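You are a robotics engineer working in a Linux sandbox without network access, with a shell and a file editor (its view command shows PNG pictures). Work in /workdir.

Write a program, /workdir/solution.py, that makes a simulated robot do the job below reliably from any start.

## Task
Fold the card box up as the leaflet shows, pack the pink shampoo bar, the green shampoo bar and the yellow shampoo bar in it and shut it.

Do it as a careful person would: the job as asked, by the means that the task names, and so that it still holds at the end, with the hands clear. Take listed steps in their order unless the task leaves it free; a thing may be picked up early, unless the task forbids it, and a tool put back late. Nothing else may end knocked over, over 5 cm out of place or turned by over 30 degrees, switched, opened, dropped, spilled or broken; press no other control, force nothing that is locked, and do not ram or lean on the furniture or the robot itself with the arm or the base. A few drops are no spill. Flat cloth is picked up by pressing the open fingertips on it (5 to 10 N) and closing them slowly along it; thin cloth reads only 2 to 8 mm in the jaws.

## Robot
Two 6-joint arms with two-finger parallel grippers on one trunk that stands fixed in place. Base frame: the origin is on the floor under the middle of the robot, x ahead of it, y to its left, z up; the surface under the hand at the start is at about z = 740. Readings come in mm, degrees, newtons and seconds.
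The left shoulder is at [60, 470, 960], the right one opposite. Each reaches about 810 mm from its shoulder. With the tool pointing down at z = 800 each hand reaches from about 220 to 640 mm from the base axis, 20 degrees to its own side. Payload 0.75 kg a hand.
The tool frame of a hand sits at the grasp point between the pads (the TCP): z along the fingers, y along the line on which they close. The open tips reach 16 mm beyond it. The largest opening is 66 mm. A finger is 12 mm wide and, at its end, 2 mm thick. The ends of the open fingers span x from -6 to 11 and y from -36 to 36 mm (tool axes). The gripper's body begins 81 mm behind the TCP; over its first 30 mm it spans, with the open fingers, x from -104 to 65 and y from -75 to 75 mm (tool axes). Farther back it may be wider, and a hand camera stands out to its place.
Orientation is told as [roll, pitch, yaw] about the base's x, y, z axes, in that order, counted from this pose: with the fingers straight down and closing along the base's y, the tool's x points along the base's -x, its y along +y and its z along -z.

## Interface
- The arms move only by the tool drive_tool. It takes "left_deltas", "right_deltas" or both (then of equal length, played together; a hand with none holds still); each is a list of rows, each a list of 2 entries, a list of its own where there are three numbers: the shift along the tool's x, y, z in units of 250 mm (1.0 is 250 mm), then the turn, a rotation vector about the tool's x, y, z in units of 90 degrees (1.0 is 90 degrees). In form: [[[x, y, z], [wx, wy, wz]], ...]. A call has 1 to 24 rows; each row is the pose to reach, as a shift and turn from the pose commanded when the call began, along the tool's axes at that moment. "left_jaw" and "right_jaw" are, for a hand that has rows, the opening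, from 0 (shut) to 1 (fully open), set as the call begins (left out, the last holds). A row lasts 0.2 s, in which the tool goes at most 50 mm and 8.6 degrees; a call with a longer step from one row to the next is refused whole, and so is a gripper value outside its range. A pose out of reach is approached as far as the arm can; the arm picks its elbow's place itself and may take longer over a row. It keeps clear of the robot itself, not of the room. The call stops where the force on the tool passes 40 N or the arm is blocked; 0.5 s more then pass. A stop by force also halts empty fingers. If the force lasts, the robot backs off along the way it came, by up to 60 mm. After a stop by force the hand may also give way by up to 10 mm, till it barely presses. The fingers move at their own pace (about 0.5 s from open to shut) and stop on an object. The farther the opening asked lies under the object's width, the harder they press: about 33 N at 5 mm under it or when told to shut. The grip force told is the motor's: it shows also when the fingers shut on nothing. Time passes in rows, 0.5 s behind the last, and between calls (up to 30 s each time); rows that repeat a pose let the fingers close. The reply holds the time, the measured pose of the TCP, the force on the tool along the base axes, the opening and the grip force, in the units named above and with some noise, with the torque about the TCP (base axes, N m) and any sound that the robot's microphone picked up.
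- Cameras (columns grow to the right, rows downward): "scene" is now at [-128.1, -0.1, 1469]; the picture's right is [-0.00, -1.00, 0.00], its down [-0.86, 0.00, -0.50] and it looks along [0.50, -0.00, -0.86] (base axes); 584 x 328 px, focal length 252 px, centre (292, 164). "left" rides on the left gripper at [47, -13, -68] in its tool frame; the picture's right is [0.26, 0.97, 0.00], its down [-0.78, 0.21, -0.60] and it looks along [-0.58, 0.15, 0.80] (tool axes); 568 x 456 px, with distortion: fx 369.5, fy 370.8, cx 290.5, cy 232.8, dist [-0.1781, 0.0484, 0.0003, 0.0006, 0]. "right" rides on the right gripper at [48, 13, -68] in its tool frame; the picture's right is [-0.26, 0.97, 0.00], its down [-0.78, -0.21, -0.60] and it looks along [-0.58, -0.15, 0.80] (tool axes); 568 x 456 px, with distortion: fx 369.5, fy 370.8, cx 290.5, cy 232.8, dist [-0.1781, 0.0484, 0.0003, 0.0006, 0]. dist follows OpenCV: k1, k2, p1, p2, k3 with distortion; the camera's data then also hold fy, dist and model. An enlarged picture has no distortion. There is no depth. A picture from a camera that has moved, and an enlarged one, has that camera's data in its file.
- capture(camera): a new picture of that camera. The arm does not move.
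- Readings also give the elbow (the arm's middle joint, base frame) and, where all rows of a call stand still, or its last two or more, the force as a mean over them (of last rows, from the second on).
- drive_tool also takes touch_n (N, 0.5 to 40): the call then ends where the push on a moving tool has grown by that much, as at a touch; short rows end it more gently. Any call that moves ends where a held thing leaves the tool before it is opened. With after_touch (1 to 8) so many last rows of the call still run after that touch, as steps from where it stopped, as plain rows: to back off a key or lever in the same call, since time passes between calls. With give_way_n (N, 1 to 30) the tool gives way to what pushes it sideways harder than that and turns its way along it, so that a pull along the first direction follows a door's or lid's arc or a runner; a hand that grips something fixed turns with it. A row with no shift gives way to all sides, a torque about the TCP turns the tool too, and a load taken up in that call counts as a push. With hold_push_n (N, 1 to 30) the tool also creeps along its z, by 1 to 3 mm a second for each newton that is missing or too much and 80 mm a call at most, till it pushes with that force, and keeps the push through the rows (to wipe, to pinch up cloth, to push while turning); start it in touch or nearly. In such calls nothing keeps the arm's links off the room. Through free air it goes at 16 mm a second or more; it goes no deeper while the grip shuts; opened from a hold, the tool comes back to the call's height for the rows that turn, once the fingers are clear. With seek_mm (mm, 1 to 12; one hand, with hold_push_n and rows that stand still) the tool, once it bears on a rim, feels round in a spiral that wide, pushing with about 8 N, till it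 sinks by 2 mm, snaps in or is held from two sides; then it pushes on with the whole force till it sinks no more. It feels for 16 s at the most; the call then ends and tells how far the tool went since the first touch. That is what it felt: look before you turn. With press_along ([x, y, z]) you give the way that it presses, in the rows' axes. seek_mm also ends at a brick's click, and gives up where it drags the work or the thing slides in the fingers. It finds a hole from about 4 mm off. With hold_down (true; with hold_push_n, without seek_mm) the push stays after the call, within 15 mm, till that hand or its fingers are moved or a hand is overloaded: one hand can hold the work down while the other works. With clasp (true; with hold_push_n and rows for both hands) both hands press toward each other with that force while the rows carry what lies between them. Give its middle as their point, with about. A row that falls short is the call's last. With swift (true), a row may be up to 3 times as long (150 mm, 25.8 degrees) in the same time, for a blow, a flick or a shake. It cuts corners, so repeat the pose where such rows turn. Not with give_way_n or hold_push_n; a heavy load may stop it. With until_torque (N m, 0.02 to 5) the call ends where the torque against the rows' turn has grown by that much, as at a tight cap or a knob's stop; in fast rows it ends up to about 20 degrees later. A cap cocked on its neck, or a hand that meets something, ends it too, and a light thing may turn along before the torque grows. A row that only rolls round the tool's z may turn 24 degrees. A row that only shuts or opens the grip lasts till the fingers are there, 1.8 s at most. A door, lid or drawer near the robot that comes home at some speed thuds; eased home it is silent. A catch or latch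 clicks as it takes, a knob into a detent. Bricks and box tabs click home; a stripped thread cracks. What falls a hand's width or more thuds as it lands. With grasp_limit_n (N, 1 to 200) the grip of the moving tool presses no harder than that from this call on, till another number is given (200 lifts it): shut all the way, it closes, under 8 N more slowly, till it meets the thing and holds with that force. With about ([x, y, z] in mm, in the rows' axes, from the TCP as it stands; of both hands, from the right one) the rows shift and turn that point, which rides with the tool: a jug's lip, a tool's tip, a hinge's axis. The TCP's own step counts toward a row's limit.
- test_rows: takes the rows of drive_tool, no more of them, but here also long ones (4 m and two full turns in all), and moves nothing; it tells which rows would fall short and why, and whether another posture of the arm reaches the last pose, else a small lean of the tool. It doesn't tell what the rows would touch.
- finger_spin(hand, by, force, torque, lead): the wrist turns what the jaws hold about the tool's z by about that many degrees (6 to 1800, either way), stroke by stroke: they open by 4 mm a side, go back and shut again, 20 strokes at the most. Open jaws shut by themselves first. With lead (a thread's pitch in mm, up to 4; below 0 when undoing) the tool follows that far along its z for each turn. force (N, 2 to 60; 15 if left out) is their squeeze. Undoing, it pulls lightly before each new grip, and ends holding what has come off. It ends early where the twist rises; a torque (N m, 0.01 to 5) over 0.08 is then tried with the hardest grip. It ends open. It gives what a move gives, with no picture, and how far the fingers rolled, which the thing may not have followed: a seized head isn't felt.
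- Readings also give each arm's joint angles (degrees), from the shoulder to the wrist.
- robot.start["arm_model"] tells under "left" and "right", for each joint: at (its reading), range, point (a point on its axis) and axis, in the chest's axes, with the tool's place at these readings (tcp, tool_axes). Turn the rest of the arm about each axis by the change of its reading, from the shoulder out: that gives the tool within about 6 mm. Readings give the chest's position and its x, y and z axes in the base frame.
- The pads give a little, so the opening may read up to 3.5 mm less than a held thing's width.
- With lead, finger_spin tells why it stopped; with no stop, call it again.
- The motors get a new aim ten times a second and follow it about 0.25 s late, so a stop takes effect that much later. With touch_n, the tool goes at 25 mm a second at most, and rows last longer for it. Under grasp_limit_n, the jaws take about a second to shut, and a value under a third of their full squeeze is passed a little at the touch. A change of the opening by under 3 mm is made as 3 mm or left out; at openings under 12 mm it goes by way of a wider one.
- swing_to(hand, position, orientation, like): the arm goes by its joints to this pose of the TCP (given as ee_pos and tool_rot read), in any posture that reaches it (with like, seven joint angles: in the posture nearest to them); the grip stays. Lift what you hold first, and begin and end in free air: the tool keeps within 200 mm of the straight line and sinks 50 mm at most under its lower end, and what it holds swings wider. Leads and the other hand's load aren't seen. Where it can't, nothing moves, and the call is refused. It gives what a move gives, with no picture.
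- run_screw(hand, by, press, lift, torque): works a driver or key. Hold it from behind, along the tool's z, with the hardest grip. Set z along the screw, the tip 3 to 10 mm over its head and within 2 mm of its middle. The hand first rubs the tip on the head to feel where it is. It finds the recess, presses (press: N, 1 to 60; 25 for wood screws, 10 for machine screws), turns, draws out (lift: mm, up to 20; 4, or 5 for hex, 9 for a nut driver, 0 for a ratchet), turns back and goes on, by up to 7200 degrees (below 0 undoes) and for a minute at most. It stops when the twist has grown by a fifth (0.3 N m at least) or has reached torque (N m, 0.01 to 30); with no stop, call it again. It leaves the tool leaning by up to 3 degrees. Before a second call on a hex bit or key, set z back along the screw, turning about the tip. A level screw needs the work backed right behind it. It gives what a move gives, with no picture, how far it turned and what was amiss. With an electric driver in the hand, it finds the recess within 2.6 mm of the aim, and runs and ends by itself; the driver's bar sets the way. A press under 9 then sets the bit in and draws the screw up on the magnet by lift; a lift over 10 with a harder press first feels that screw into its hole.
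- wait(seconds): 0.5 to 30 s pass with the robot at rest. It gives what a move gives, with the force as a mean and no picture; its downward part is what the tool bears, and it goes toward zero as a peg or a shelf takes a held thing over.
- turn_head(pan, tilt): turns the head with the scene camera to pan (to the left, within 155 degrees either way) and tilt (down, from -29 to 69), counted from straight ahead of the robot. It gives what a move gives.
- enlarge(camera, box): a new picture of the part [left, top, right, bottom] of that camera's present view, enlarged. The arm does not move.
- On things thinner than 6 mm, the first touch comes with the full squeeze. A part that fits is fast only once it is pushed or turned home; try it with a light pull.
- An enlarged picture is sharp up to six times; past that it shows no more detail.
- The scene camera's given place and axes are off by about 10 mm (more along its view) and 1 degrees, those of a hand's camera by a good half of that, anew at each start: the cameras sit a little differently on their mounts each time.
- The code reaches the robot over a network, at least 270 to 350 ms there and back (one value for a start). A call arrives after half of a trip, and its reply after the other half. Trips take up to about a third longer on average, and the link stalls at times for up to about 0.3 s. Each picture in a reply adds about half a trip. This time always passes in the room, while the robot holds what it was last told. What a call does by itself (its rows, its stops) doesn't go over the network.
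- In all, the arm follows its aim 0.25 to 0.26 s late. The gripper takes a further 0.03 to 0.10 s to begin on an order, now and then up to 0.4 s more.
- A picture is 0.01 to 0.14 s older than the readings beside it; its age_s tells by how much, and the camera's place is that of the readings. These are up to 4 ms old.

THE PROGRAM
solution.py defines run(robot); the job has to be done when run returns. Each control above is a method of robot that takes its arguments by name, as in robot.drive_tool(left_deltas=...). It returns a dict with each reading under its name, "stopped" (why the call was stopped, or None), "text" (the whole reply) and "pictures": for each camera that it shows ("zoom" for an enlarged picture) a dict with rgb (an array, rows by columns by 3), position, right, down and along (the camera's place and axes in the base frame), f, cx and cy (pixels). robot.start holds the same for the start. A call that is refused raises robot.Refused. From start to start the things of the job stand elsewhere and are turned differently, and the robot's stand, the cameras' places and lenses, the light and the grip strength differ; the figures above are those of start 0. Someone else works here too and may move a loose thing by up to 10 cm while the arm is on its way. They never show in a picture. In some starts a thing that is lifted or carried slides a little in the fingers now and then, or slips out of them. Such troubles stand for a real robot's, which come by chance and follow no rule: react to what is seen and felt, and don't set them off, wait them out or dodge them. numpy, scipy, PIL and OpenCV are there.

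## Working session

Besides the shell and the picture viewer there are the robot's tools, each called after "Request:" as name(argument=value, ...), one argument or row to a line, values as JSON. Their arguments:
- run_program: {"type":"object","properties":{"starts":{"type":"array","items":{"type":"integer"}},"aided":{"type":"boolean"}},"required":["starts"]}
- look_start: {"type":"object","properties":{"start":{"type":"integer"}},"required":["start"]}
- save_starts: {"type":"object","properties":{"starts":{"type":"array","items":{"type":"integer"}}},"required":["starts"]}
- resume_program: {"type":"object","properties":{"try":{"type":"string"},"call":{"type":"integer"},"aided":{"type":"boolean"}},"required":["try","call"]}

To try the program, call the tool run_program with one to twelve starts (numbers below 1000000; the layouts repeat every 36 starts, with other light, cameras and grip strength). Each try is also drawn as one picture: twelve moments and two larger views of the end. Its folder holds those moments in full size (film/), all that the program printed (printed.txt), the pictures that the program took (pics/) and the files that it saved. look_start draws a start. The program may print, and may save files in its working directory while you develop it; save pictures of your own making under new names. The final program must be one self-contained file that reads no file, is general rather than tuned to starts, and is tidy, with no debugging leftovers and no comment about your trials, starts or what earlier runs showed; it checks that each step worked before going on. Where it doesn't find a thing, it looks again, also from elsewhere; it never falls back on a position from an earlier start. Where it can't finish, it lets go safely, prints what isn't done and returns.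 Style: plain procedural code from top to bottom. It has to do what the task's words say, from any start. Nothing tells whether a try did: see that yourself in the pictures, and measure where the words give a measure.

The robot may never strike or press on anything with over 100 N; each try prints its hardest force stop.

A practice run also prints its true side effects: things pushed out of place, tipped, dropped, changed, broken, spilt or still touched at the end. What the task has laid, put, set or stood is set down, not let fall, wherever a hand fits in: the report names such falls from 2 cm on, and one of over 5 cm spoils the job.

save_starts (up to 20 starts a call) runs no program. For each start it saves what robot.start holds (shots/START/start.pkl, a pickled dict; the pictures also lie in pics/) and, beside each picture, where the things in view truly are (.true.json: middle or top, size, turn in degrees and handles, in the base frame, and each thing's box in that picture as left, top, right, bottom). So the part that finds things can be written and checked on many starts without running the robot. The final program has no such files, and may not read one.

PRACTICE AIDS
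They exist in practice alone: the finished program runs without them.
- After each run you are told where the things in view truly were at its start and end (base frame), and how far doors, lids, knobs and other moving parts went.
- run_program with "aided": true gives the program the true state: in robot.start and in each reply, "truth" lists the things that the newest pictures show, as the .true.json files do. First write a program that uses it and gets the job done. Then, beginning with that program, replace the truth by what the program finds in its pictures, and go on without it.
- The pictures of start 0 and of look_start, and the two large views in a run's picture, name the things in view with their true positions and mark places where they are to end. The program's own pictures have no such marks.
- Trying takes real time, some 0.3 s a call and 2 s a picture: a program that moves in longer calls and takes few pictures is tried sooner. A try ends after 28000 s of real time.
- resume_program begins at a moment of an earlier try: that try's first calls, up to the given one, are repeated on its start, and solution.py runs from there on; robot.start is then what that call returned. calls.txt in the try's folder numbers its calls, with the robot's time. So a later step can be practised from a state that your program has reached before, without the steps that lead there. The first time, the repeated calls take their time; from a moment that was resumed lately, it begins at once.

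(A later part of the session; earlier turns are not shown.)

```bash
cd /workdir; cat dev/q.py dev/r.py
```

```text
def now(n): return next((t['now'] for t in g.r.get('truth') or [] if t['name']=='card box '+n),np.nan)
def width(h): return g.r[h+'_width']
def squeeze(h): return g.r[h+'_finger_force']
class Crease:
    def __init__(s,h,o,n,names=(),z=0,x=None):
        s.h=h; s.o=Bx(*o,z); s.n=Dx(*n,0); R=pick(h,s.o+UP*30,frame(-UP,s.n),x); s.s=1 if R[:,1]@s.n>0 else -1; s.names=names; s.on=(o,n)
    def R(s,t): return frame(s.n*sc(t)[0]-UP*sc(t)[1],s.s*s.n)
    def X(s,x,z): return s.o+s.n*x+UP*z
    def inner(s,x,z,t,w): return tcp(s.X(x,z),s.R(t),-s.s,w),s.R(t)
    def outer(s,x,z,t,w): return tcp(s.X(x,z),s.R(t),s.s,w),s.R(t)
    def state(s,o=None):
        o=s.o if o is None else o
        R=pose(s.h)[1]; a=tip(s.h,-s.s)-o; b=tip(s.h,s.s)-o
        return np.round([a@s.n,a[2],b@s.n,b[2],np.degrees(np.arctan2(R[:,2]@s.n,-R[2,2]))],1)
    def rep(s,tag):
        b=g.T['card box']
        print('%-6s w%.1f f%.0f'%(tag,width(s.h),squeeze(s.h)),s.state(),'F%.0f'%g.r[s.h+'_contact_force'][2],'%.0f %.0f %.0f'%(*b['centre'][:2],b['yaw']),b['tilt'] or '',[now(n) for n in s.names])
def edge(L,th): return L*sc(th)[1]+1.5*sc(th)[0]
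def depth(L,d,th,t): return L*sc(th-t)[0]-d*sc(t)[0]-1.5*sc(t)[1]
def span(L,d,th,t): return edge(L,th-t)+d*sc(t)[1]-1.5*sc(t)[0]-.105*max(0,depth(L,d,th,t))
def follow(L,d,s,t): return t+np.degrees(np.arcsin(min(1,(s+d*sc(t)[0]+1.5*sc(t)[1])/L)))
def angle(L,d,w,t):
    return min(np.arange(t+3,t+84,.5),key=lambda th:abs(span(L,d,th,t)-w))
def press(h,P,N,n=None,**kw):
    p,R=P
    path({h:[(p+UP*1.5,R)]+[(p,R,-UP*f) for f in np.linspace(0,N,6)[1:]]},hold=1,still=True,**kw)
def feel(c,L,d,N):
    h=c.h; F={h:-UP*N}
    travel(h,*c.inner(-d,70,2,66),jaw={h:66},grasp_limit_n=200); go(h,*c.inner(-d,9,2,66))
    press(h,c.inner(-d,3,2,66),N); b=c.state(); c.rep('inner'); c.z=b[1]
    go(h,*c.outer(66-d,c.z-2.5,-4.5,66),force=F,hold=1,astep=2.5); a=c.state(); c.rep('outer')
    c.t0=np.degrees(np.arcsin((a[3]-b[1])/66))+.35; t=c.t0
    for k in range(3):
        go(h,*c.inner(-d,c.z,t,66),force=F,hold=1,astep=1.5); e=c.state(); c.rep('both')
        if e[3]-a[3]>-.1 and e[3]-a[3]<.9 and e[1]-b[1]<.3: break
        t+=c.t0-np.degrees(np.arcsin((e[3]-e[1])/66))
    c.t0=t
def fold(c,L,wend=4,N=19,top=42,dmax=31,lat=3,th=0,rounds=None,lim=9,yl=8,first=27,stay=0,set=0):
    h=c.h; d=min(dmax,56-L); feel(c,L,d,N); z=c.z; t0=c.t0
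    def F(N,lat=0): return {h:-UP*N-c.n*lat}
    for k in range(rounds or 6):
        if k:
            d=min(dmax,62-edge(L,th)); t0=1; w=min(66,span(L,d,th,t0)+4)
            path({h:[c.inner(-dl+5,z+5,t,66),c.inner(-dl+7,z+6,t0,66)]},astep=7)
            go(h,*c.inner(-d,z+5,t0,w),jaw=w,hold=1)
            press(h,c.inner(-d,z,t0,w),N); c.rep('land')
        go(h,*c.inner(-d,z,t0,span(L,d,th,t0)),jaw=0,hold=6,force=F(N,lat*.5),grasp_limit_n=lim,still=True); c.rep('close%d'%k)
        w0=width(h); a=c.state(); d=w0-span(L,0,th,t0); c.o=c.o+c.n*(a[0]+d)
        s=max(1,depth(L,d,th,t0)); t=top if th>5 else first
        def wid(t): return span(L,d,min(t+62,follow(L,d,s,t)),t)-t*.05
        ex=follow(L,d,s,t); w1=wid(t)
        path({h:[c.inner(-d,z,x,wid(x)) for x in np.linspace(t0,t,15)[1:]]},jaw={h:w1-7},force=F(N,lat),hold=1); c.rep('top')
        if set: upd(g.robot.wait(seconds=set))
        w=width(h)
        print('   d %.1f th %.0f exp %.0f w1 %.1f'%(d,th,ex,w1))
        done=False
        if k>=2 and (ex-t>55 or w<w1-6) and not rounds:
            while w>wend+1:
                w=max(wend,w-6); go(h,*c.inner(-d,z,t,w+1),jaw=max(0,w-2),force=F(N-2,lat+2),grasp_limit_n=22,hold=1,still=True); c.rep('w%d'%w)
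                if width(h)>w+4: break
            done=width(h)<22
            for _ in range(stay if done else 0): upd(g.robot.wait(seconds=15)); c.rep('stay')
        ex-=3 if th<5 else 5; th=min(.8*(ex-15),.6*ex-2) if set else .6*ex-yl
        t=release(c,d,t); dl=d
        if done: break
    path({h:[c.inner(-d,30,t,66),c.inner(-d+8,70,0,66)]}); c.rep('free')
def release(c,d,t):
    h=c.h; w0=min(66,width(h)+4); n=int(np.ceil((65.5-w0)/12))
    go(h,*c.inner(-d,c.z,t,w0),jaw=w0,force={h:-UP*9},still=True)
    for i in range(1,n+1):
        w=w0+(66-w0)*i/n; go(h,*c.inner(-d,c.z,t,w),jaw=w,force={h:-UP*9},still=True)
    c.rep('open'); c.o=c.o+c.n*(c.state()[0]+d)
    return t
def allang(tag):
    b=g.T['card box']; f=lambda *n:' '.join('%.0f'%now(x) for x in n)
    print('%-8s'%tag,'%.0f %.0f %.0f t%s'%(*b['centre'][:2],b['yaw'],b['tilt']),'| sides',f('left side','right side'),'| f.ears',f('left front ear','right front ear'),'| b.ears',f('left back ear','right back ear'),'| front',f('front wall','wall top','inner wall'),'| lid',f('back wall','lid','lid flap','left lid wing','right lid wing'))
def holder(h,p,N=14,t=30,x=None):
    for t in range(t,0,-2):
        R=lean(out(h,p),t); q=solve(h,tcp(p,R),R)
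        if q is not None and q[4]>15 and abs(q[3])<80: break
    R=pick(h,tcp(p,R),R,x); print('holder',t,R[:,0],solve(h,tcp(p,R),R))
    travel(h,tcp(p+UP*75,R),R,jaw={h:0},grasp_limit_n=200); go(h,tcp(p+UP*8,R)); press(h,(tcp(p,R),R),N)
def earpose(h,sg,e,rho=38,ths=89,top=165):
    a=Dx(sg*sc(ths)[1],0,sc(ths)[0]); d0=Dx(0,e,0); n0=Dx(-sg*sc(ths)[0],0,sc(ths)[1]); o=Bx(sg*96.5,e*68.2,1.5)
    C=[]
    for s in (1,-1):
        def P(f,z=37,s=s):
            d=d0*sc(f)[1]+n0*sc(f)[0]; R=frame(-a,np.cross(-a,s*d)); return tcp(o+a*z+d*rho,R),R
        Q=[solve(h,*P(f)) for f in np.linspace(0,top,16)]
        if min(margin(q) for q in Q)>0 and np.abs(np.diff(Q,axis=0)).max()<40: C.append((min(12,min(margin(q) for q in Q))+s*.1,P))
    return max(C,key=lambda c:c[0])[1]
def ear(h,sg,e,top=150,back=88,stay=0):
    nm=('left' if sg<0 else 'right')+(' front ear' if e<0 else ' back ear')
    P=earpose(h,sg,e)
    def rep(t): b=g.T['card box']; print('  ',t,'w%.1f f%.0f'%(width(h),squeeze(h)),now(nm),now(nm.split()[0]+' side'),b['centre'],b['yaw'],(pose(h)[0]-g.W[h][0]).round(1))
    f0=g.T[nm]['now']; travel(h,*P(f0,78),jaw={h:30},grasp_limit_n=200); go(h,*P(f0))
    grip(h,0,4)
    path({h:[P(f) for f in np.linspace(f0,top,24)[1:]]},astep=8); rep('top')
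    if stay: upd(g.robot.wait(seconds=stay)); rep('stay')
    path({h:[P(f) for f in np.linspace(top,back,9)[1:]]},astep=8)
    grip(h,20,2); go(h,*P(back,80)); rep('free')
def holdv(h,p,R,N=14):
    travel(h,tcp(p+UP*70,R),R,jaw={h:0},grasp_limit_n=200); go(h,tcp(p+UP*8,R)); press(h,(tcp(p,R),R),N)
FN=['front wall','wall top','inner wall','left front ear','right front ear','left side']
def slide(h,to,N=7):
    R=g.W[h][1]
    for k in range(2):
        rebox(); d=A(*to,740)-g.bp; p=tip(h)*A(1,1,0)+UP*743+d*1.1
        go(h,tcp(p,R),force={h:-UP*N+unit(d)*N*.7},step=15,hold=1); allang('slid')
    p=tip(h)*A(1,1,0)+UP*743; go(h,tcp(p,R),force={h:-UP*16},still=True,hold=1); rebox()

def lift(h,u=15,ps=68):
    c=Crease(h,(u,-71.5),(0,-1),FN,x=Dx(1,0,0)); t=-38; w=66
    def H(th,el,r=24): s,k=sc(th); a,b=sc(el); return c.inner(45.1*k+r*b,1.5+45.1*s+r*a,el-90,0)
    travel(h,*H(0,ps,85),jaw={h:34},grasp_limit_n=200); go(h,*H(0,ps)); grip(h,0,4); c.rep('pinch')
    path({h:[H(x,ps+(98-ps)*x/45)+(UP*4,) for x in np.linspace(0,45,8)[1:]]},hold=15); c.rep('lifted')
    path({h:[H(20,ps+15)]}); grip(h,66,3); c.rep('open')
    def arc(th,x,z,Fr,Ft):
        s,k=sc(th); return c.outer(x*k-z*s,1.5+x*s+z*k,t,w)+((UP*k-c.n*s)*Ft-(UP*s+c.n*k)*Fr,)
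    path({h:[c.outer(70,25,-20,w),c.outer(56,5,t,w),c.outer(36,5,t,w)]}); c.rep('in')
    path({h:[arc(x,33,-1.5,0,6) for x in range(18,91,8)]},hold=1); c.rep('90')
    f=6
    for k in range(3):
        e=c.state()[2]-1.5
        if e<1: break
        f=min(14,f+max(1.5,e*.8)); go(h,*c.outer(1.5,34.5,t,w),force={h:-c.n*f},still=True,hold=1); c.rep('f%.0f'%f)
    return c,f
def roll(c,f,r=37):
    h=c.h
    def P(ps,zo,fx,fz):
        s,k=sc(ps); a=A(-r*s+1.5*k,46.6+r*k+1.5*s) if ps<90 else A(-6.8-(r-6.8)*s+1.5*k,46.6+(r-6.8)*k+1.5*s)
        d=A(1.5,zo)-a; w=np.hypot(*d); t=np.degrees(np.arctan2(d[1],d[0]))
        return c.outer(1.5,zo,t,w)+(-c.n*fx-UP*fz,),w
    go(h,*c.outer(1.5,34,-50,66),force={h:-c.n*f}); go(h,*c.outer(1.5,34,-50,48),jaw=48,hold=1,force={h:-c.n*f}); c.rep('over')
    for ps,zo,fx,fz in ((80,32,f*.8,2),(95,31,f*.6,4),(110,29,3,7)):
        p,w=P(ps,zo,fx,fz); path({h:[p]},jaw={h:w},hold=1,astep=4); c.rep('ps%d'%ps)
    go(h,*c.outer(1.5,26,-2,w),force={h:-UP*12-c.n*2},hold=1,astep=4); c.rep('load')
    path({h:[c.outer(1.5,z,t,w) for z,t,w in ((24,0,35),(21,2,31),(18,3,27),(16,4,23),(14,5,20))]},jaw={h:0},grasp_limit_n=7,force={h:-UP*12},hold=4); c.rep('soft')
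    z=c.state()[3]
    path({h:[c.outer(1.5,z,5,18)]},jaw={h:0},grasp_limit_n=200,hold=3,force={h:-UP*6}); c.rep('shut')
    for k in range(3):
        w=max(10,width(h)-5)
        go(h,*c.outer(1.5,z,-9,w),astep=3,hold=1); c.rep('out')
        go(h,*c.outer(1.5,z,6,w),astep=3,hold=1,force={h:-UP*4}); c.rep('back')
        if width(h)<11: break
    go(h,*c.outer(6,18,6,22),jaw=22,hold=1); c.rep('open')
    go(h,*c.outer(15,18,6,50),jaw=50,hold=1); c.rep('open')
    go(h,*c.outer(15,80,-10,50)); c.rep('free')
LN=['back wall','lid','lid flap','left lid wing','right lid wing']
def shut(h,u=0,el=98):
    c=Crease(h,(u,71.5),(0,1),LN); t=-42; w=66
    def H(th,el,r=22): s,k=sc(th); a,b=sc(el); return c.inner(178*k+r*b,1.5+178*s+r*a,el-90,0)
    travel(h,*H(0,el,80),jaw={h:34},grasp_limit_n=200); go(h,*H(0,el)); grip(h,0,4); c.rep('pinch')
    path({h:[H(x,el+x*.9) for x in np.linspace(0,42,8)[1:]]},hold=12); c.rep('lifted')
    path({h:[H(14,el+14)]}); grip(h,66,3); c.rep('open')
    path({h:[c.outer(205,60,-10,w),c.outer(190,8,t,w),c.outer(155,8,t,w)]}); c.rep('in')
    def P(th,ps,F=2,r=108):
        s,k=sc(th); a,b=sc(th+ps); return c.outer(45.1*k+r*b+1.5*a,1.5+45.1*s+r*a-1.5*b,t,w)+((UP*b-c.n*a)*F,)
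    for a in (10,30,50,70): path({h:[P(a,10),P(a+10,10),P(a+20,10)]}); c.rep('b%d'%(a+20))
    path({h:[P(90,20,r=104)]},hold=1); c.rep('up'); assert now('lid')<35
    path({h:[P(90,30,r=98),P(90,40,r=92)]},hold=1); c.rep('40')
    go('left',pose('left')[0]+UP*12); go('left',pose('left')[0]+UP*30+Dx(0,-90,0)); travel('left',[330,200,950],R0)
    for ps in (55,65,75,82,90):
        path({h:[P(90,x,r=90) for x in (ps-10,ps-5,ps)]},hold=1); c.rep('ps%d'%ps)
        if ps in(55,75): zoom(Bx(0,0,30),180)
    path({h:[P(90,90,8,90)]},hold=10); c.rep('press'); zoom(Bx(0,0,30),180)
    path({h:[P(90,88,0,90)]},hold=3); c.rep('ease')
    by(h,UP*100); c.rep('free'); upd(g.robot.wait(seconds=10)); c.rep('later')
def hook(h,u=25,top=128):
    c=Crease(h,(u,-118),(0,-1),FN,x=Dx(1,0,0)); t=-42; w=26
    def arc(th,r=36): s,k=sc(th); return c.outer(r*k+1.5*s,1.5+r*s-1.5*k,t,w)+((UP*k-c.n*s)*6,)
    travel(h,*c.outer(60,70,t,w),jaw={h:w},grasp_limit_n=200); go(h,*c.outer(60,4,t,w)); c.rep('down')
    go(h,*c.outer(36,4,t,w)); c.rep('in')
    path({h:[arc(x) for x in np.linspace(12,top,13)]},hold=1); c.rep('up')
    upd(g.robot.wait(seconds=3)); c.rep('stay')
    path({h:[c.outer(-10,45,t,w),c.outer(20,55,t,w),c.outer(60,70,t,w)]}); c.rep('free')
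```

```bash
cd /workdir; cat dev/s.py; for e in e22 e25 e26 e34 e35 e36; do echo "#### $e"; cat dev/$e.py; done
```

```text
def clamp(h,u=0):
    R=pick(h,Bx(u,-68,60),frame(-UP,Dx(0,1,0)),Dx(1,0,0))
    travel(h,tcp(Bx(u,-68,85),R),R,jaw={h:36},grasp_limit_n=200); go(h,tcp(Bx(u,-68,22),R)); grip(h,0,4)
    go(h,*g.W[h],force={h:-UP*8},still=True)
def pinfront(l,wl):
    k=Crease(l,(0,-68),(0,-1),LN,x=Dx(1,0,0))
    travel(l,*k.outer(0,110,-46,wl),jaw={l:wl},grasp_limit_n=200); go(l,*k.outer(0,54,-46,wl)); press(l,k.outer(0,48,-46,wl),12); rebox(); return k
def unpin(k): path({k.h:[k.outer(8,56,-40,0),k.outer(80,95,-40,0)]})
def lidpose(c,th,ps,F=2,r=108,w=66,t=-42):
    s,k=sc(th); a,b=sc(th+ps); return c.outer(45.1*k+r*b+1.5*a,1.5+45.1*s+r*a-1.5*b,t,w)+((UP*b-c.n*a)*F,)
def backwall(h,el):
    c=Crease(h,(0,71.5),(0,1),LN); P=lambda *a,**k:lidpose(c,*a,**k)
    def H(th,el,r=22): s,k=sc(th); a,b=sc(el); return c.inner(178*k+r*b,1.5+178*s+r*a,el-90,0)
    travel(h,*H(0,el,80),jaw={h:34},grasp_limit_n=200); go(h,*H(0,el)); grip(h,0,4)
    path({h:[H(0,x) for x in np.linspace(el,104,8)[1:]]},hold=8); c.rep('bent'); el=60
    path({h:[H(0,80),H(0,60)]+[H(x,el+x) for x in np.linspace(0,70,9)[1:]]},hold=10); c.rep('lifted')
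    path({h:[H(55,el+52),H(36,el+33)]}); grip(h,66,3); c.rep('open')
    path({h:[c.outer(205,150,-10,66),c.outer(195,90,-42,66),c.outer(165,60,-42,66),P(28,0,0)]})
    path({h:[P(a,10) for a in range(30,91,10)]+[P(90,15)]},hold=10); c.rep('up')
    path({h:[P(a,5) for a in range(80,39,-10)]}); c.rep('down')
def close(h,l):
    wl=7; k=pinfront(l,wl); c=Crease(h,(0,71.5),(0,1),LN); P=lambda *a,**k:lidpose(c,*a,**k)
    go(h,*P(40,0,0)[:2])
    path({h:[P(a,10) for a in range(40,91,10)]+[P(90,20,r=102),P(90,30,r=94),P(90,40,r=86)]},hold=1); c.rep('up')
    path({h:[P(90,40,r=84,w=x,t=-46) for x in (44,22,0)]},jaw={h:0},hold=1)
    path({h:[P(90,x,r=80,w=0,t=-46) for x in (50,57,63)]},hold=1); c.rep('63')
    path({l:[k.outer(0,48,-x,wl) for x in (40,34,29)]},force={l:-UP*12+k.n*-5}); c.rep('tilt'); print(k.state())
    for ps,F in ((68,3),(74,4),(78,5)):
        path({h:[P(90,ps,F,80,0,-46)]}); c.rep('ps%d'%ps)
    for w,t in ((12,34),(17,38),(22,41)):
        go(l,*k.outer(0,48,-t,w),jaw=w,force={l:-UP*12+k.n*-5},hold=1); c.rep('poke'); print(k.state())
        if now('lid')>76: break
    go(l,*k.outer(0,48,-40,0),jaw=0,force={l:-UP*8}); c.rep('shutl')
    unpin(k); c.rep('away'); travel(l,[330,200,950],R0)
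    path({h:[P(90,84,5,80,0,-46),P(90,90,6,80,0,-46)]},hold=15); c.rep('press')
    by(h,UP*10); c.rep('up');by(h,UP*30); c.rep('up');by(h,UP*60); c.rep('free')
def pack(l):
    bars=sorted([t for t in g.robot.start['truth'] if t['name']=='shampoo bar'] or g.bars,key=lambda t:t['centre'][0]) if 0 else g.bars
    for (x,y,yaw),u,t in zip(bars,(56,0,-56),(0,16,30)):
        d=max((rv([0,0,yaw+90*i])@A(1,0,0) for i in range(4)),key=lambda d:d[0])
        R=frame(d*sc(t)[0]-UP*sc(t)[1],np.cross(UP,d)); p=A(x,y,755)
        travel(l,tcp(p+UP*90,R),R,jaw={l:66},grasp_limit_n=15); go(l,tcp(p,R),hold=1); grip(l,0,6); w=width(l)
        go(l,tcp(p+UP*110,R)); d=Dx(-1,0,0); R=frame(d*sc(t)[0]-UP*sc(t)[1],np.cross(UP,d)); p=Bx(u,3,10)
        travel(l,tcp(p+UP*75,R),R); go(l,tcp(p+UP*15,R)); go(l,tcp(p,R),force={l:-UP*2},hold=1); print('bar',w,width(l),inbox(tip(l)))
        grip(l,60,3); go(l,tcp(p+UP*100,R))
#### e22
def run(robot):
    init(robot,8); setbox(400.3,9.2,171.6)
    try:
        sync('left'); sync('right')
        travel('left',[330,400,1000],R0)
        head(-15,55)
        drag('right',(0,20),(385,-215))
        watch('left',Bx(0,0,10),Dx(0,-1,.5),450)
        h='right'
        rebox(); fold(Crease(h,(-96.5,0),(-1,0),['left side','left front ear']),45,wend=7,stay=4); allang('far')
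        rebox(); fold(Crease(h,(96.5,0),(1,0),['right side','right front ear']),45,wend=4,stay=1); allang('near')
        cap('left'); allang('near')
    finally: dump()
#### e25
def run(robot):
    resume(robot); h='right'
    try:
        rebox(); travel('right',*earpose('right',-1,1)(0,95))
        holdv('left',Bx(-10,-155,3),lean(Dx(0,1,0),32,-1)); allang('held')
        for sg,e,st in ((-1,1,0),(-1,-1,8),(1,1,3),(1,-1,8)): rebox(); ear('right',sg,e,152,stay=st); allang('ear')
        leave('left',80)
        travel('left',[330,250,950],R0)
        rebox(); fold(Crease(h,(0,-120),(0,-1),['inner wall','wall top','front wall']),45,wend=16,yl=8,first=30); allang('hook')
        rebox(); R=lean(Dx(0,-1,0),30); R=pick(h,Bx(0,25,20),R)
        holdv(h,Bx(-15,40,3),R,8); slide(h,(350,-95)); allang('held')
        c,f=lift('left',ps=now('wall top')); roll(c,f); allang('rolled')
        travel('left',[330,200,950],R0); leave(h,90); allang('free'); zoom(Bx(0,0,0),180)
    finally: dump()
#### e26
def run(robot):
    resume(robot); h='right'
    try:
        rebox(); fold(Crease(h,(0,-120),(0,-1),['inner wall','wall top','front wall']),45,rounds=1,first=30,set=3); allang('R1')
        rebox(); R=lean(Dx(0,-1,0),38); R=pick(h,Bx(0,-90,20),R)
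        holdv(h,Bx(-15,-94,3),R,15); rebox(); hook('left'); allang('hook')
        leave(h,50); R=lean(Dx(0,-1,0),30); R=pick(h,Bx(0,25,20),R)
        holdv(h,Bx(-15,40,3),R,8); slide(h,(350,-95)); allang('held')
        c,f=lift('left',ps=now('wall top')); roll(c,f); allang('rolled')
        travel('left',[330,200,950],R0); leave(h,90); allang('free'); zoom(Bx(0,0,0),180)
    finally: dump()
#### e34
def run(robot):
    resume(robot); h='right'; l='left'; g.bars=[(300,353,-102),(386,325,-116),(471,297,-105)]
    def shift(to): rebox(); R=pick(h,Bx(0,25,20),lean(Dx(0,-1,0),15)); holdv(h,Bx(0,15,3),R,8); slide(h,to); leave(h,80)
    try:
        travel('right',*earpose('right',-1,1)(80,95)); clamp(l); rebox()
        ear('right',-1,1,163,stay=3,back=92); grip(l,30); leave(l,55); travel(l,[330,200,950],R0)
        shift((400,-105))
        rebox(); fold(Crease(h,(-92.3,196),(-1,0),['left lid wing']),35.7,wend=4,set=2,top=36); allang('far')
        rebox(); fold(Crease(h,(92.3,196),(1,0),['right lid wing']),35.7,wend=4,set=2,top=36); allang('near')
        rebox(); fold(Crease(h,(0,249.6),(0,1),['lid flap']),36.7,rounds=2,set=2,top=30); allang('flap'); el=now('lid flap')
        leave(h,60); shift((332,-62)); travel(h,Bx(0,230,130),g.W[h][1])
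        k=pinfront(l,7); backwall(h,el); unpin(k); rebox(); allang('back')
        pack(l); rebox(); print([t['centre'] for t in g.r['truth'] if 'shampoo' in t['name']])
        close(h,l); travel('right',[330,-350,950],R0); upd(g.robot.wait(seconds=20)); zoom(Bx(0,0,30),150); allang('later')
    finally: dump()
#### e35
def run(robot):
    resume(robot); h='right'; l='left'; g.bars=[(300,353,-102),(386,325,-116),(471,297,-105)]
    def shift(to): rebox(); R=pick(h,Bx(0,25,20),lean(Dx(0,-1,0),15)); holdv(h,Bx(0,15,3),R,8); slide(h,to); leave(h,80)
    try:
        el=now('lid flap'); shift((330,-58)); travel(h,Bx(0,230,130),g.W[h][1])
        k=pinfront(l,7); backwall(h,el); unpin(k); rebox(); allang('back')
        pack(l); rebox(); print([t['centre'] for t in g.r['truth'] if 'shampoo' in t['name']])
        close(h,l); travel('right',[330,-350,950],R0); upd(g.robot.wait(seconds=20)); zoom(Bx(0,0,30),150); allang('later')
    finally: dump()
#### e36
def run(robot):
    resume(robot); h='right'; l='left'
    try:
        close(h,l); travel('right',[330,-350,950],R0); upd(g.robot.wait(seconds=20)); zoom(Bx(0,0,30),150); allang('later')
    finally: dump()
```

```bash
cd /workdir; cat dev/flat.py dev/vis.py dev/e6.py t2.py res.py mont.py lay.py; python3 lay.py
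```

```text
import numpy as np, cv2
from scipy.ndimage import map_coordinates
from scipy.spatial.transform import Rotation as Rot
HALF=[(0,-164.8),(35.5,-164.8),(37,-168.2),(69,-168.2),(70.5,-164.8),(91.3,-164.8),(92,-126),(129.3,-126),(139.8,-106.5),(139.8,-68.5),(141.5,-68.5),(141.5,68.5),(139.8,68.5),(139.8,100),(129.3,120),(97,120),(95,124),(108,133),(120,147),(128,164.6),(128,228.5),(93,242),(92,249.6),(86.5,250),(75.4,286.3),(0,286.3)]
OUT=np.array(HALF+[(-u,v) for u,v in HALF[-2:0:-1]],float)
CREASE=[((96.5,-65),(96.5,65)),((-96.5,-65),(-96.5,65)),((-92,71.5),(92,71.5)),((-90,116.6),(90,116.6)),((-84,249.6),(84,249.6)),((92.3,128),(92.3,238)),((-92.3,128),(-92.3,238)),((-28,-71.5),(28,-71.5)),
  ((103,-68.2),(137,-68.2)),((-103,-68.2),(-137,-68.2)),((103,68.2),(137,68.2)),((-103,68.2),(-137,68.2))]
SLOT=[((38,-64),(68,-64)),((-38,-64),(-68,-64))]
def samples(step=6):
    S=[]
    segs=[(OUT[i],OUT[(i+1)%len(OUT)],0) for i in range(len(OUT))]+[(np.array(a,float),np.array(b,float),1) for a,b in CREASE]+[(np.array(a,float),np.array(b,float),2) for a,b in SLOT]
    for i,(a,b,k) in enumerate(segs):
        l=np.linalg.norm(b-a)
        if l<12: continue
        t=(b-a)/l; n=max(1,int((l-4)/step))
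        for j in range(n): S.append(np.r_[a+t*(2+(l-4)*(j+.5)/n),t,k,i])
    return np.array(S)
SM=samples()
def lens(p,d):
    x=d[...,0]/d[...,2]; y=d[...,1]/d[...,2]
    bad=d[...,2]<5
    if 'dist' in p:
        k1,k2,p1,p2,k3=p['dist']; r2=x*x+y*y; s=1+k1*r2+k2*r2*r2+k3*r2**3; bad=bad|(r2>2.2)
        x,y=x*s+2*p1*x*y+p2*(r2+2*x*x),y*s+p1*(r2+2*y*y)+2*p2*x*y
    q=np.stack([p['f']*x+p['cx'],p.get('fy',p['f'])*y+p['cy']],-1); q[bad]=-1e4
    return q
def campose(p):
    u,_,v=np.linalg.svd(np.column_stack([p['right'],p['down'],p['along']])); return np.array(p['position'],float),u@v
def project(p,cam,X): return lens(p,(X-cam[0])@cam[1])
def features(p):
    im=p['rgb'].astype(np.float32); L=np.log(cv2.GaussianBlur(im,(0,0),0.8)+4)
    lum=L.mean(2); K=L[...,0]-L[...,2]
    ref=np.percentile(lum,80); kref=np.median(K[lum>ref-.3])
    dark=((lum<ref-0.75)&(cv2.GaussianBlur(K,(0,0),2)<kref*0.62))|(lum<ref-1.45)
    dark=cv2.morphologyEx(dark.astype(np.uint8),cv2.MORPH_OPEN,np.ones((7,7),np.uint8))
    dark=cv2.dilate(dark,np.ones((7,7),np.uint8))
    return lum,K,dark.astype(np.float32)
def coarse(p,F,cam,yaws,reach,s=0.5):
    "cam in the prior box frame; returns score, shift, yaw of the blank in that frame"
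    lum,K,dark=F; n=int((320+reach)*s); ax=np.arange(-n,n+1)/s
    u,v=np.meshgrid(ax,ax); q=project(p,cam,np.stack([u,v+60,0*u+3],-1)).astype(np.float32)
    px=np.linalg.norm(q[n,n]-q[n,n+1])
    rm=lambda im,b:cv2.remap(im,q[...,0],q[...,1],cv2.INTER_LINEAR,borderValue=b)
    E=cv2.GaussianBlur(rm(cv2.GaussianBlur(K-0.25*lum,(0,0),1.2),0),(0,0),1.0)
    ok=cv2.erode((rm(dark,1)<.01).astype(np.uint8),np.ones((7,7),np.uint8))
    gx=cv2.Sobel(E,cv2.CV_32F,1,0)/8; gy=cv2.Sobel(E,cv2.CV_32F,0,1)/8; m=np.hypot(gx,gy)+0.015
    gx=cv2.GaussianBlur(gx/m*ok,(0,0),1.0); gy=cv2.GaussianBlur(gy/m*ok,(0,0),1.0)
    S=SM[SM[:,4]==0]; r=int(reach*s); best=(-1,)
    for a in yaws:
        c,si=np.cos(np.radians(a)),np.sin(np.radians(a)); M=np.array([[c,-si],[si,c]])
        P=np.round((S[:,:2]-[0,60])@M.T*s).astype(int)+n; N=np.c_[-S[:,3],S[:,2]]@M.T
        acc=np.zeros((2*r+1,2*r+1),np.float32)
        for (x,y),(nx,ny) in zip(P,N): acc+=nx*gx[y-r:y+r+1,x-r:x+r+1]+ny*gy[y-r:y+r+1,x-r:x+r+1]
        j,i=np.unravel_index(acc.argmax(),acc.shape)
        if acc[j,i]>best[0]: best=(acc[j,i],np.array([(i-r)/s,(j-r)/s+60])-M@[0,60],a)
    return best
def measure(p,F,cam,rng):
    lum,K,dark=F
    X=np.c_[SM[:,:2],np.full(len(SM),3.)]; T=np.c_[SM[:,2:4],np.zeros(len(SM))]; N=np.c_[SM[:,3],-SM[:,2],np.zeros(len(SM))]; kind=SM[:,4]
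    X[(kind==0)&(((cam[0]-X)*N).sum(1)>0),2]=0
    X[kind==2,2]=1.5
    q=project(p,cam,X); t=project(p,cam,X+T)-q; tl=np.linalg.norm(t,axis=1)+1e-9; t/=tl[:,None]; n=np.c_[t[:,1],-t[:,0]]
    sc=((project(p,cam,X+N)-q)*n).sum(1); n*=np.sign(sc)[:,None]; sc=np.abs(sc)
    h,w=lum.shape; ok=(q[:,0]>4)&(q[:,0]<w-5)&(q[:,1]>4)&(q[:,1]<h-5)&(sc>0.35)
    idx=np.flatnonzero(ok); o=np.arange(-rng-8,rng+9); al=np.linspace(-2.5,2.5,5)
    g=q[idx,None,None]+o[None,:,None,None]*n[idx,None,None]+al[None,None,:,None]*(t[idx]*tl[idx,None])[:,None,None]
    pr=lambda im:map_coordinates(im,[g[...,1],g[...,0]],order=1,mode='nearest').mean(2)
    pl,pk,pd=pr(lum),pr(K),pr(dark); out=[]
    for a,i in enumerate(idx):
        if kind[i]==0:
            e=pk[a]-0.3*pl[a]; r=np.convolve(e,[-.5,-1,0,1,.5],'same')/1.5; thr=0.035
        else:
            e=pl[a] if kind[i]==1 else pk[a]; sg=np.clip(sc[i]*1.6,1,3.5); x=np.arange(-8,9)/sg; k=(x*x-1)*np.exp(-x*x/2); k-=k.mean()
            r=np.convolve(e,k/np.abs(k).sum()*2,'same'); thr=0.02
        r=r[8:-8]*(np.convolve(pd[a],np.ones(5),'same')[8:-8]<.01); j=r.argmax()
        if r[j]<thr or j==0 or j==len(r)-1 or r[j-1]==0 or r[j+1]==0: continue
        d=j-rng+0.5*(r[j-1]-r[j+1])/(r[j-1]-2*r[j]+r[j+1]-1e-9)
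        out.append(np.r_[X[i],n[i],q[i]@n[i]+d,i,sc[i]])
    return np.array(out).reshape(-1,8)
def moved(cam,x): return cam[0]+x[:3],Rot.from_rotvec(x[3:]/200).as_matrix()@cam[1]
def refine(p,F,cam,rngs=(10,6,4,3)):
    c0=cam; x=np.zeros(6)
    for rng in rngs:
        M=measure(p,F,moved(c0,x),rng)
        if len(M)<12: return None
        res=lambda x:(project(p,moved(c0,x),M[:,:3])*M[:,3:5]).sum(1)-M[:,5]
        for it in range(4):
            r=res(x); J=np.array([(res(x+d*.1)-r)/.1 for d in np.eye(6)]).T; w=1/(1+(r/(rng/5))**2)
            Hs=J.T@(J*w[:,None])+np.eye(6)*0.02; x=x-np.linalg.solve(Hs,J.T@(w*r)+x*0.02)
    return moved(c0,x),M,res(x),np.linalg.inv(Hs)
def locate(p,cam,yaws=np.arange(-8,8.1,1),reach=30):
    F=features(p); sc,sh,a=coarse(p,F,cam,yaws,reach)
    M=Rot.from_euler('z',a,degrees=True).as_matrix()
    return refine(p,F,(M.T@(cam[0]-np.r_[sh,0]),M.T@cam[1])),sc
def draw(p,cam,M=None,r=None):
    im=p['rgb'].copy()
    for q in project(p,cam,np.c_[SM[:,:2],np.full(len(SM),3.)]):
        if abs(q).max()<2000: im[np.clip(int(round(q[1])),0,im.shape[0]-1),np.clip(int(round(q[0])),0,im.shape[1]-1)]=(0,0,255)
    if M is not None:
        for q,e in zip(project(p,cam,M[:,:3])-M[:,3:5]*r[:,None],r): cv2.circle(im,(int(round(q[0])),int(round(q[1]))),1,(0,255,0) if abs(e)<1 else (255,0,0),-1)
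    return im
import json,numpy as np,cv2
from PIL import Image
def load(f):
    p=json.load(open(f.replace('.png','.json'))); p={k:(np.array(v) if isinstance(v,list) else v) for k,v in p.items()}
    p['rgb']=np.array(Image.open(f).convert('RGB')); return p
def proj(p,X):
    d=np.asarray(X,float)-p['position']; z=d@p['along']; x=d@p['right']/z; y=d@p['down']/z
    if 'dist' in p:
        k1,k2,p1,p2,k3=p['dist']; r2=x*x+y*y; s=1+k1*r2+k2*r2*r2+k3*r2**3
        x,y=x*s+2*p1*x*y+p2*(r2+2*x*x),y*s+p1*(r2+2*y*y)+2*p2*x*y
    return np.stack([p['f']*x+p['cx'],p.get('fy',p['f'])*y+p['cy']],-1)
def rect(p,c,yaw,z=743,s=2,ur=(-170,170),vr=(-200,320)):
    v,u=np.meshgrid(np.arange(vr[0],vr[1],1/s),np.arange(ur[0],ur[1],1/s))
    a=np.radians(yaw); X=np.stack([c[0]+u*np.cos(a)-v*np.sin(a),c[1]+u*np.sin(a)+v*np.cos(a),0*u+z],-1)
    q=proj(p,X).astype(np.float32)
    return cv2.remap(p['rgb'],q[...,0],q[...,1],cv2.INTER_CUBIC)
def run(robot):
    init(robot)
    rng=np.random.default_rng(1)
    try:
      travel('left',[330,480,1000],R0); travel('right',[330,-480,1000],R0)
      head(-8,55); log(('scene','full'))
      zoom(B(0,60,0),300); log(('scene','zoom'))
      for h,s in (('right',-1),('left',1)):
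        k=0
        while k<14:
            X=B(rng.uniform(-80,80),rng.uniform(-110,200),0)
            d=rv([0,0,rng.uniform(0,360)])@A(1,0,0); t=rng.uniform(0,45)
            R=rv(unit(np.cross(-UP,d))*t)@rv([0,0,rng.uniform(0,360)])@R0
            al=R@CAMR[h][:,2]
            if al[2]>-0.72: continue
            p=X-al*rng.uniform(190,270)-R@CAMP[h]
            q=solve(h,p,R)
            if margin(q)<10 or q[4]<25 or abs(q[3])>80 or abs(q[5])>150 or p[2]<830 or p[0]>480 or p[0]<280 or q[2]<25: continue
            assert np.linalg.norm(fk(h,q)[0]-p)<.5 and np.abs(fk(h,q)[1]-R).max()<.01
            travel(h,p,R,hold=2); cap(h); log((h,'pic')); k+=1
            if k%5==0:
                go(h,p+A(0,0,15),rv([0,0,10])@R); go(h,p,R,hold=2); cap(h); log((h,'pic2'))
                go(h,p-A(0,0,15),rv([0,0,-10])@R); go(h,p,R,hold=2); cap(h); log((h,'pic3'))
        travel(h,[330,s*480,1000],R0)
    finally: dump()
import sys,pickle,time; sys.path.insert(0,'dev')
from lib2 import *; from scipy.optimize import least_squares
np.set_printoptions(precision=2,suppress=True,linewidth=200)
ALL=pickle.load(open('cal.pkl','rb'))
for run in ('013_start8','013_start0'):
  for h in H:
    S=[a for a in ALL if a['run']==run and a['tag'][0]==h and a['tag'][1]=='pic' and a['inl']>0.66]
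    for a in S:
        r=a['r']; p,R=np.array(r[h+'_ee_pos']),rpy2R(r[h+'_tool_rot']); a['q']=ik(h,p,R,np.delete(r[h+'_joint angles'],2))
        a['m']=(R.T@(a['rep'][0]-p),R.T@a['rep'][1])
        Rb=np.kron(np.eye(2),a['Rb']); a['W']=np.linalg.cholesky(np.linalg.inv(Rb@a['cov']@Rb.T+np.eye(6)*.1)).T
    print(run,h,len(S),np.mean([a['m'][0] for a in S],0),np.std([a['m'][0] for a in S],0))
    def pred(x,a):
        q=a['q']+x[:6]+sag(h,a['q'])*A(0,x[12],x[13],0,x[14]*10,0)
        p,R=fk(h,q)[:2]; p=p+x[15:18]
        R=R@rv(x[18:21])
        return p+R@(a['m'][0]+x[6:9]),R@rv(x[9:12])@a['m'][1]
    def res(x,a):
        c=pred(x,a); return np.r_[c[0]-a['cam'][0],np.radians(logR(c[1]@a['cam'][1].T))*200]
    for name,sig in (('joints+mount',[3]*6+[6]*3+[1]*3+[1e-3]*9),('+flex',[3]*6+[6]*3+[1]*3+[1]*3+[1e-3]*6),('+base',[3]*6+[6]*3+[1]*3+[1]*3+[20]*3+[1e-3]*3)):
        f=lambda x:np.r_[np.concatenate([a['W']@res(x,a) for a in S]),x/np.array(sig)]
        o=least_squares(f,np.zeros(21),loss='cauchy',f_scale=2.5)
        E=np.array([res(o.x,a) for a in S])
        print('  ',name,'cost %.0f'%o.cost,o.x[:6],o.x[6:9],o.x[9:12],o.x[12:15],o.x[15:18],'mad',np.median(np.abs(E),0))
import sys,pickle,os,re
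# res.py run call : writes dev/c0.py with the commanded poses after that call
run,call=sys.argv[1],int(sys.argv[2])
T={int(l.split()[0]):float(l.split()[1]) for l in open(f'runs/{run}/calls.txt') if l.split() and l.split()[0].isdigit()}
L=[a for a in pickle.load(open(f'runs/{run}/log.pkl','rb')) if a['r']['t']<=T[call]+.06]
a=L[-1]; print(T[call],a['r']['t'])
open('dev/c0.py','w').write('C0=%r\ndef resume(robot,cal=8):\n    init(robot,cal); g.C.update(pickle.loads(C0)); head_=cap("scene"); g.scene=head_["pictures"]["scene"]; rebox()\n'%pickle.dumps(a['C']))
import sys,glob
from PIL import Image, ImageDraw
def mont(files,out,cols=3,scale=1.0):
    ims=[Image.open(f).convert('RGB') for f in files]
    w=int(max(i.width for i in ims)*scale);h=int(max(i.height for i in ims)*scale)
    rows=(len(ims)+cols-1)//cols
    W=Image.new('RGB',(w*cols,h*rows))
    for k,(i,f) in enumerate(zip(ims,files)):
        i=i.resize((int(i.width*scale),int(i.height*scale)),Image.LANCZOS)
        ImageDraw.Draw(i).text((3,3),f.split('/')[-1],fill=(0,255,255))
        W.paste(i,(w*(k%cols),h*(k//cols)))
    W.save(out)
if __name__=='__main__':
    mont(sys.argv[3:],'/workdir/m.png',int(sys.argv[1]),float(sys.argv[2]))
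import json,pickle,numpy as np
for s in range(36):
    T={};bars=[]
    for c in ['scene','left','right']:
        for t in json.load(open(f'shots/{s}/pics/000_{c}.true.json'))['things']:
            if t['name']=='shampoo bar':
                if t['centre'] not in [b[0] for b in bars]: bars.append((t['centre'],t['yaw']))
            else: T[t['name']]=t
    N={'centre':[0,0,0],'yaw':0}; b=T.get('card box',N); d=T.get('drying board',N); L=T.get('box leaflet',N); st=pickle.load(open(f'shots/{s}/start.pkl','rb'))
    I=lambda v:','.join('%d'%x for x in v)
    print(s,I(b['centre']),int(b['yaw']),'|',I(d['centre'][:2]),int(d['yaw']),'|',I(L['centre'][:2]),int(L['yaw']),'|',sorted(int(np.hypot(x[0][0]-60,x[0][1]-470)) for x in bars),'|','%.0f'%st['pictures']['left']['f'],[k for k in T if not k.startswith('card box') and k not in ('drying board','box leaflet')] or '')
    if L is not N: LL=L
print(LL)
0 381,-84,741 -178 | 499,220 65 | 0,0 0 | [415, 505, 594] | 370 
1 337,-182,741 177 | 411,175 148 | 628,-239 -97 | [455, 458, 479] | 370 
2 352,-143,741 -175 | 431,192 26 | 0,0 0 | [385, 463, 544] | 370 
3 372,-110,741 154 | 0,0 0 | 0,0 0 | [401, 489, 578] | 370 
4 409,-84,741 -158 | 0,0 0 | 0,0 0 | [432, 516, 601] | 370 
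5 345,-258,741 -147 | 428,122 -68 | 0,0 0 | [475, 506, 550] | 370 
6 305,-66,741 146 | 440,285 -104 | 0,0 0 | [334, 422, 510] | 370 
7 339,-206,741 160 | 561,153 -1 | 0,0 0 | [550, 592, 644] | 370 
8 400,9,741 172 | 386,325 -108 | 0,0 0 | [267, 356, 445] | 370 
9 318,-173,741 176 | 420,193 -11 | 0,0 0 | [421, 454, 501] | 370 
10 337,-142,741 -168 | 482,256 -154 | 0,0 0 | [404, 473, 547] | 370 
11 411,-40,741 -161 | 448,248 115 | 0,0 0 | [401, 447, 504] | 370 
12 361,-182,741 -24 | 436,215 100 | 0,0 0 | [394, 454, 523] | 370 
13 353,-141,741 150 | 495,212 114 | 0,0 0 | [460, 505, 562] | 370 
14 378,-183,741 167 | 502,161 112 | 0,0 0 | [495, 539, 594] | 370 
15 452,-86,741 -150 | 467,179 -86 | 0,0 0 | [434, 500, 571] | 370 
16 399,-133,741 168 | 431,208 5 | 0,0 0 | [403, 454, 517] | 370 
17 323,-81,741 10 | 519,272 114 | 0,0 0 | [443, 499, 564] | 370 
18 357,-114,741 166 | 0,0 0 | 0,0 0 | [408, 498, 588] | 370 
19 419,-299,741 178 | 395,71 14 | 0,0 0 | [441, 520, 603] | 370 
20 332,-37,741 -141 | 428,394 -97 | 0,0 0 | [286, 375, 465] | 370 
21 367,-77,741 153 | 501,259 -64 | 0,0 0 | [439, 488, 549] | 370 
22 275,-122,741 177 | 422,199 11 | 640,-146 -87 | [389, 452, 522] | 370 
23 339,-200,741 158 | 414,165 -83 | 661,-166 -97 | [411, 467, 532] | 370 
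24 344,-198,741 -179 | 436,225 -67 | 0,0 0 | [405, 448, 504] | 370 
25 290,-9,741 164 | 525,255 73 | 0,0 0 | [423, 512, 601] | 370 
26 374,-177,741 -20 | 425,279 -93 | 0,0 0 | [332, 411, 495] | 370 
27 398,-26,741 -172 | 340,348 178 | 0,0 0 | [284, 305, 348] | 370 
28 438,-121,741 -179 | 0,0 0 | 0,0 0 | [537, 555, 585] | 370 
29 387,-220,741 -166 | 414,156 139 | 0,0 0 | [473, 480, 482] | 370 
30 292,-107,741 145 | 516,165 118 | 0,0 0 | [513, 548, 596] | 370 
31 314,-134,741 -178 | 0,0 0 | 677,-230 -83 | [567, 626, 692] | 370 
32 301,-228,741 179 | 445,175 17 | 0,0 0 | [414, 485, 560] | 370 
33 424,-173,741 158 | 548,136 96 | 0,0 0 | [526, 591, 662] | 370 
34 406,-108,741 -159 | 0,0 0 | 0,0 0 | [429, 470, 524] | 370 
35 316,-56,741 160 | 369,282 -30 | 0,0 0 | [361, 370, 374] | 370 
{'name': 'box leaflet', 'centre': [677.0, -230.0, 873.0], 'size': [420.0, 193.0, 265.0], 'yaw': -83.0, 'tilt': 0, 'foot_top_z': [740.0, 1005.0], 'box': [132, 208, 574, 481]}
```

View /workdir/start0/pics/000_scene.png

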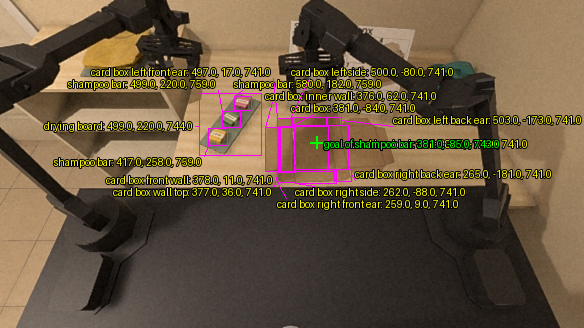

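```bash
cd /workdir; ls runs/080_start8 runs/080_start8/pics runs/080_start8/film; cat runs/080_start8/printed.txt | head -60; cat start0/pics/000_right.json; ls shots/3 shots/3/pics; cat shots/3/pics/000_scene.true.json | head -c 3000
```

```text
runs/080_start8:
calls.txt
film
film.png
log.pkl
pics
printed.txt
solution.py

runs/080_start8/film:
00_682s.png
01_682s.png
02_723s.png
03_723s.png
04_764s.png
05_764s.png
06_800s.png
07_800s.png
08_857s.png
09_857s.png
10_858s.png
11_858s.png

runs/080_start8/pics:
395_scene.json
395_scene.png
418_zoom.json
418_zoom.png
up     w65.8 f0 [-102.1  158.4  -53.3  114.3  -42.1] F3 335 -66 176  [90.6, 38.9, 55.1, 90.9, 92.6]
63     w0.0 f23 [-69.8  83.8 -69.8  83.8 -46. ] F5 335 -67 176  [90.6, 62.5, 54.6, 90.9, 92.6]
tilt   w0.0 f24 [-68.8  87.  -68.8  87.  -46.4] F11 337 -66 177  [90.7, 59.4, 79.3, 90.9, 92.6]
[ -0.5  49.    3.8  46.6 -28.8]
ps68   w0.0 f23 [-71.8  81.6 -71.8  81.6 -46.5] F14 337 -66 177  [90.7, 63.9, 88.8, 90.9, 92.6]
ps74   w0.0 f24 [-75.4  72.3 -75.4  72.3 -46.3] F13 337 -66 177  [90.7, 71.1, 95.6, 90.9, 92.6]
ps78   w0.0 f24 [-76.3  69.2 -76.3  69.2 -46.5] F19 337 -66 177  [90.9, 73.1, 97.3, 90.9, 92.6]
poke   w0.0 f24 [-74.5  60.  -74.5  60.  -45.7] F7 337 -66 177  [86.8, 84.3, 92.7, 90.9, 92.6]
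[ -6.2  53.1   3.1  46.9 -33.6]
shutl  w0.0 f24 [-74.4  59.2 -74.4  59.2 -45.6] F5 336 -69 177  [87.2, 84.8, 91.8, 90.9, 92.6]
away   w0.0 f23 [-74.6  59.1 -74.6  59.1 -45.6] F5 336 -69 177  [87.2, 84.9, 91.8, 90.9, 92.6]
press  w0.0 f23 [-77.3  44.3 -77.3  44.3 -45.7] F8 336 -69 177  [87.8, 94.7, 83.2, 90.5, 92.1]
up     w0.0 f23 [-78.8  57.8 -78.8  57.8 -45.7] F-5 336 -69 177  [87.4, 95.1, 82.7, 90.5, 92.1]
up     w0.0 f23 [-80.1  88.5 -80.1  88.5 -46.2] F-4 336 -69 177  [87.4, 95.1, 82.7, 90.5, 92.1]
free   w0.0 f23 [-79.3 147.7 -79.3 147.7 -46.1] F-5 336 -69 177  [87.4, 95.1, 82.7, 90.5, 92.1]
later    336 -69 177 t0 | sides 90 90 | f.ears nan nan | b.ears nan nan | front 89 86 94 | lid 87 95 83 90 92
{"position": [302.6, -34.8, 1097.6], "right": [0.2493, 0.9682, -0.0231], "down": [0.7846, -0.188, 0.5908], "along": [0.5676, -0.1654, -0.8065], "f": 369.5, "cx": 290.5, "cy": 232.8, "fy": 370.8, "dist": [-0.1781, 0.0484, 0.0003, 0.0006, 0], "model": "radial", "age_s": 0.02}shots/3:
pics
start.pkl

shots/3/pics:
000_left.json
000_left.png
000_left.true.json
000_right.json
000_right.png
000_right.true.json
000_scene.json
000_scene.png
000_scene.true.json
{"time_s": 0.0, "things": [{"name": "card box", "centre": [372.0, -110.0, 741.0], "size": [193.0, 143.0, 3.0], "yaw": 154.0, "tilt": 0, "foot_top_z": [740.0, 743.0], "box": [245, 161, 295, 212]}, {"name": "shampoo bar", "centre": [390.0, 241.0, 759.0], "size": [50.0, 50.0, 22.0], "yaw": -105.0, "tilt": 0, "foot_top_z": [748.0, 770.0], "box": [155, 196, 176, 212]}, {"name": "card box inside", "top": [371.0, -111.0, 743.0], "size": [166.0, 106.0], "yaw": 154.0}, {"name": "shampoo bar", "centre": [474.0, 209.0, 759.0], "size": [50.0, 50.0, 22.0], "yaw": -119.0, "tilt": 0, "foot_top_z": [748.0, 770.0], "box": [165, 173, 185,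 189]}, {"name": "shampoo bar", "centre": [558.0, 176.0, 759.0], "size": [50.0, 50.0, 22.0], "yaw": -108.0, "tilt": 0, "foot_top_z": [748.0, 770.0], "box": [174, 155, 192, 168]}, {"name": "card box right side", "centre": [265.0, -58.0, 741.0], "moves": "turns", "axis": [0.43, 0.9, 0.0], "pivot": [285.0, -68.0, 741.0], "now": 0.0, "shut_open": [90.0, 0.0], "box": [242, 206, 286, 223]}, {"name": "card box back wall", "centre": [331.0, -195.0, 741.0], "moves": "turns", "axis": [-0.9, 0.43, 0.0], "pivot": [341.0, -174.0, 741.0], "now": -0.0, "shut_open": [90.0, 0.0], "box": [287, 166, 307, 213]}, {"name": "card box front wall", "centre": [413.0, -25.0, 741.0], "moves": "turns", "axis": [0.9, -0.43, 0.0], "pivot": [403.0, -45.0, 741.0], "now": -0.0, "shut_open": [90.0, 0.0], "box": [231, 160, 257, 206]}, {"name": "card box right back ear", "centre": [224.0, -143.0, 741.0], "handles": [[220.0, -162.0, 741.0]], "moves": "turns", "axis": [-0.9, 0.43, 0.0], "pivot": [235.0, -120.0, 741.0], "now": 0.0, "shut_open": [90.0, 0.0], "box": [284, 212, 302, 221]}, {"name": "card box wall top", "centre": [424.0, -2.0, 741.0], "moves": "turns", "axis": [0.9, -0.43, 0.0], "pivot": [422.0, -5.0, 741.0], "now": -0.0, "shut_open": [90.0, 0.0], "box": [230, 160, 245, 203]}, {"name": "card box right front ear", "centre": [307.0, 29.0, 741.0], "handles": [[320.0, 47.0, 741.0]], "moves": "turns", "axis": [0.9, -0.43, 0.0], "pivot": [294.0, 3.0, 741.0], "now": -0.0, "shut_open": [90.0, 0.0], "box": [226, 204, 245, 218]}, {"name": "card box inner wall", "centre": [435.0, 21.0, 741.0], "handles": [[441.0, 34.0, 741.0]], "moves": "turns", "axis": [0.9, -0.43, 0.0], "pivot": [425.0, 1.0, 741.0], "now": 0.0, "shut_open": [90.0, 0.0], "box": [218, 160, 244, 203]}, {"name": "card box left side", "centre":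 [480.0, -161.0, 741.0], "moves": "turns", "axis": [-0.43, -0.9, 0.0], "pivot": [459.0, -152.0, 741.0], "now": 0.0, "shut_open": [90.0, 0.0], "box": [259, 153, 296, 165]}, {"name": "card box left back ear", "centre": [439.0, -246.0, 741.0], "handles": [[422.0, -259.0, 741.0]], "moves": "turns", "axis": [-0.9, 0.43, 0.0], "pivot": [451.0, -223.0, 741.0], "now": 0.0, "shut_open": [90.0, 0.0], "box": [294, 157, 309, 167]}, {"name": "card box left front ear", "centre": [521.0, -74.0, 741.0], "handles": [[523.0, -50.0, 741.0]], "moves": "turns", "axis": [0.9, -0.43, 0.0
```

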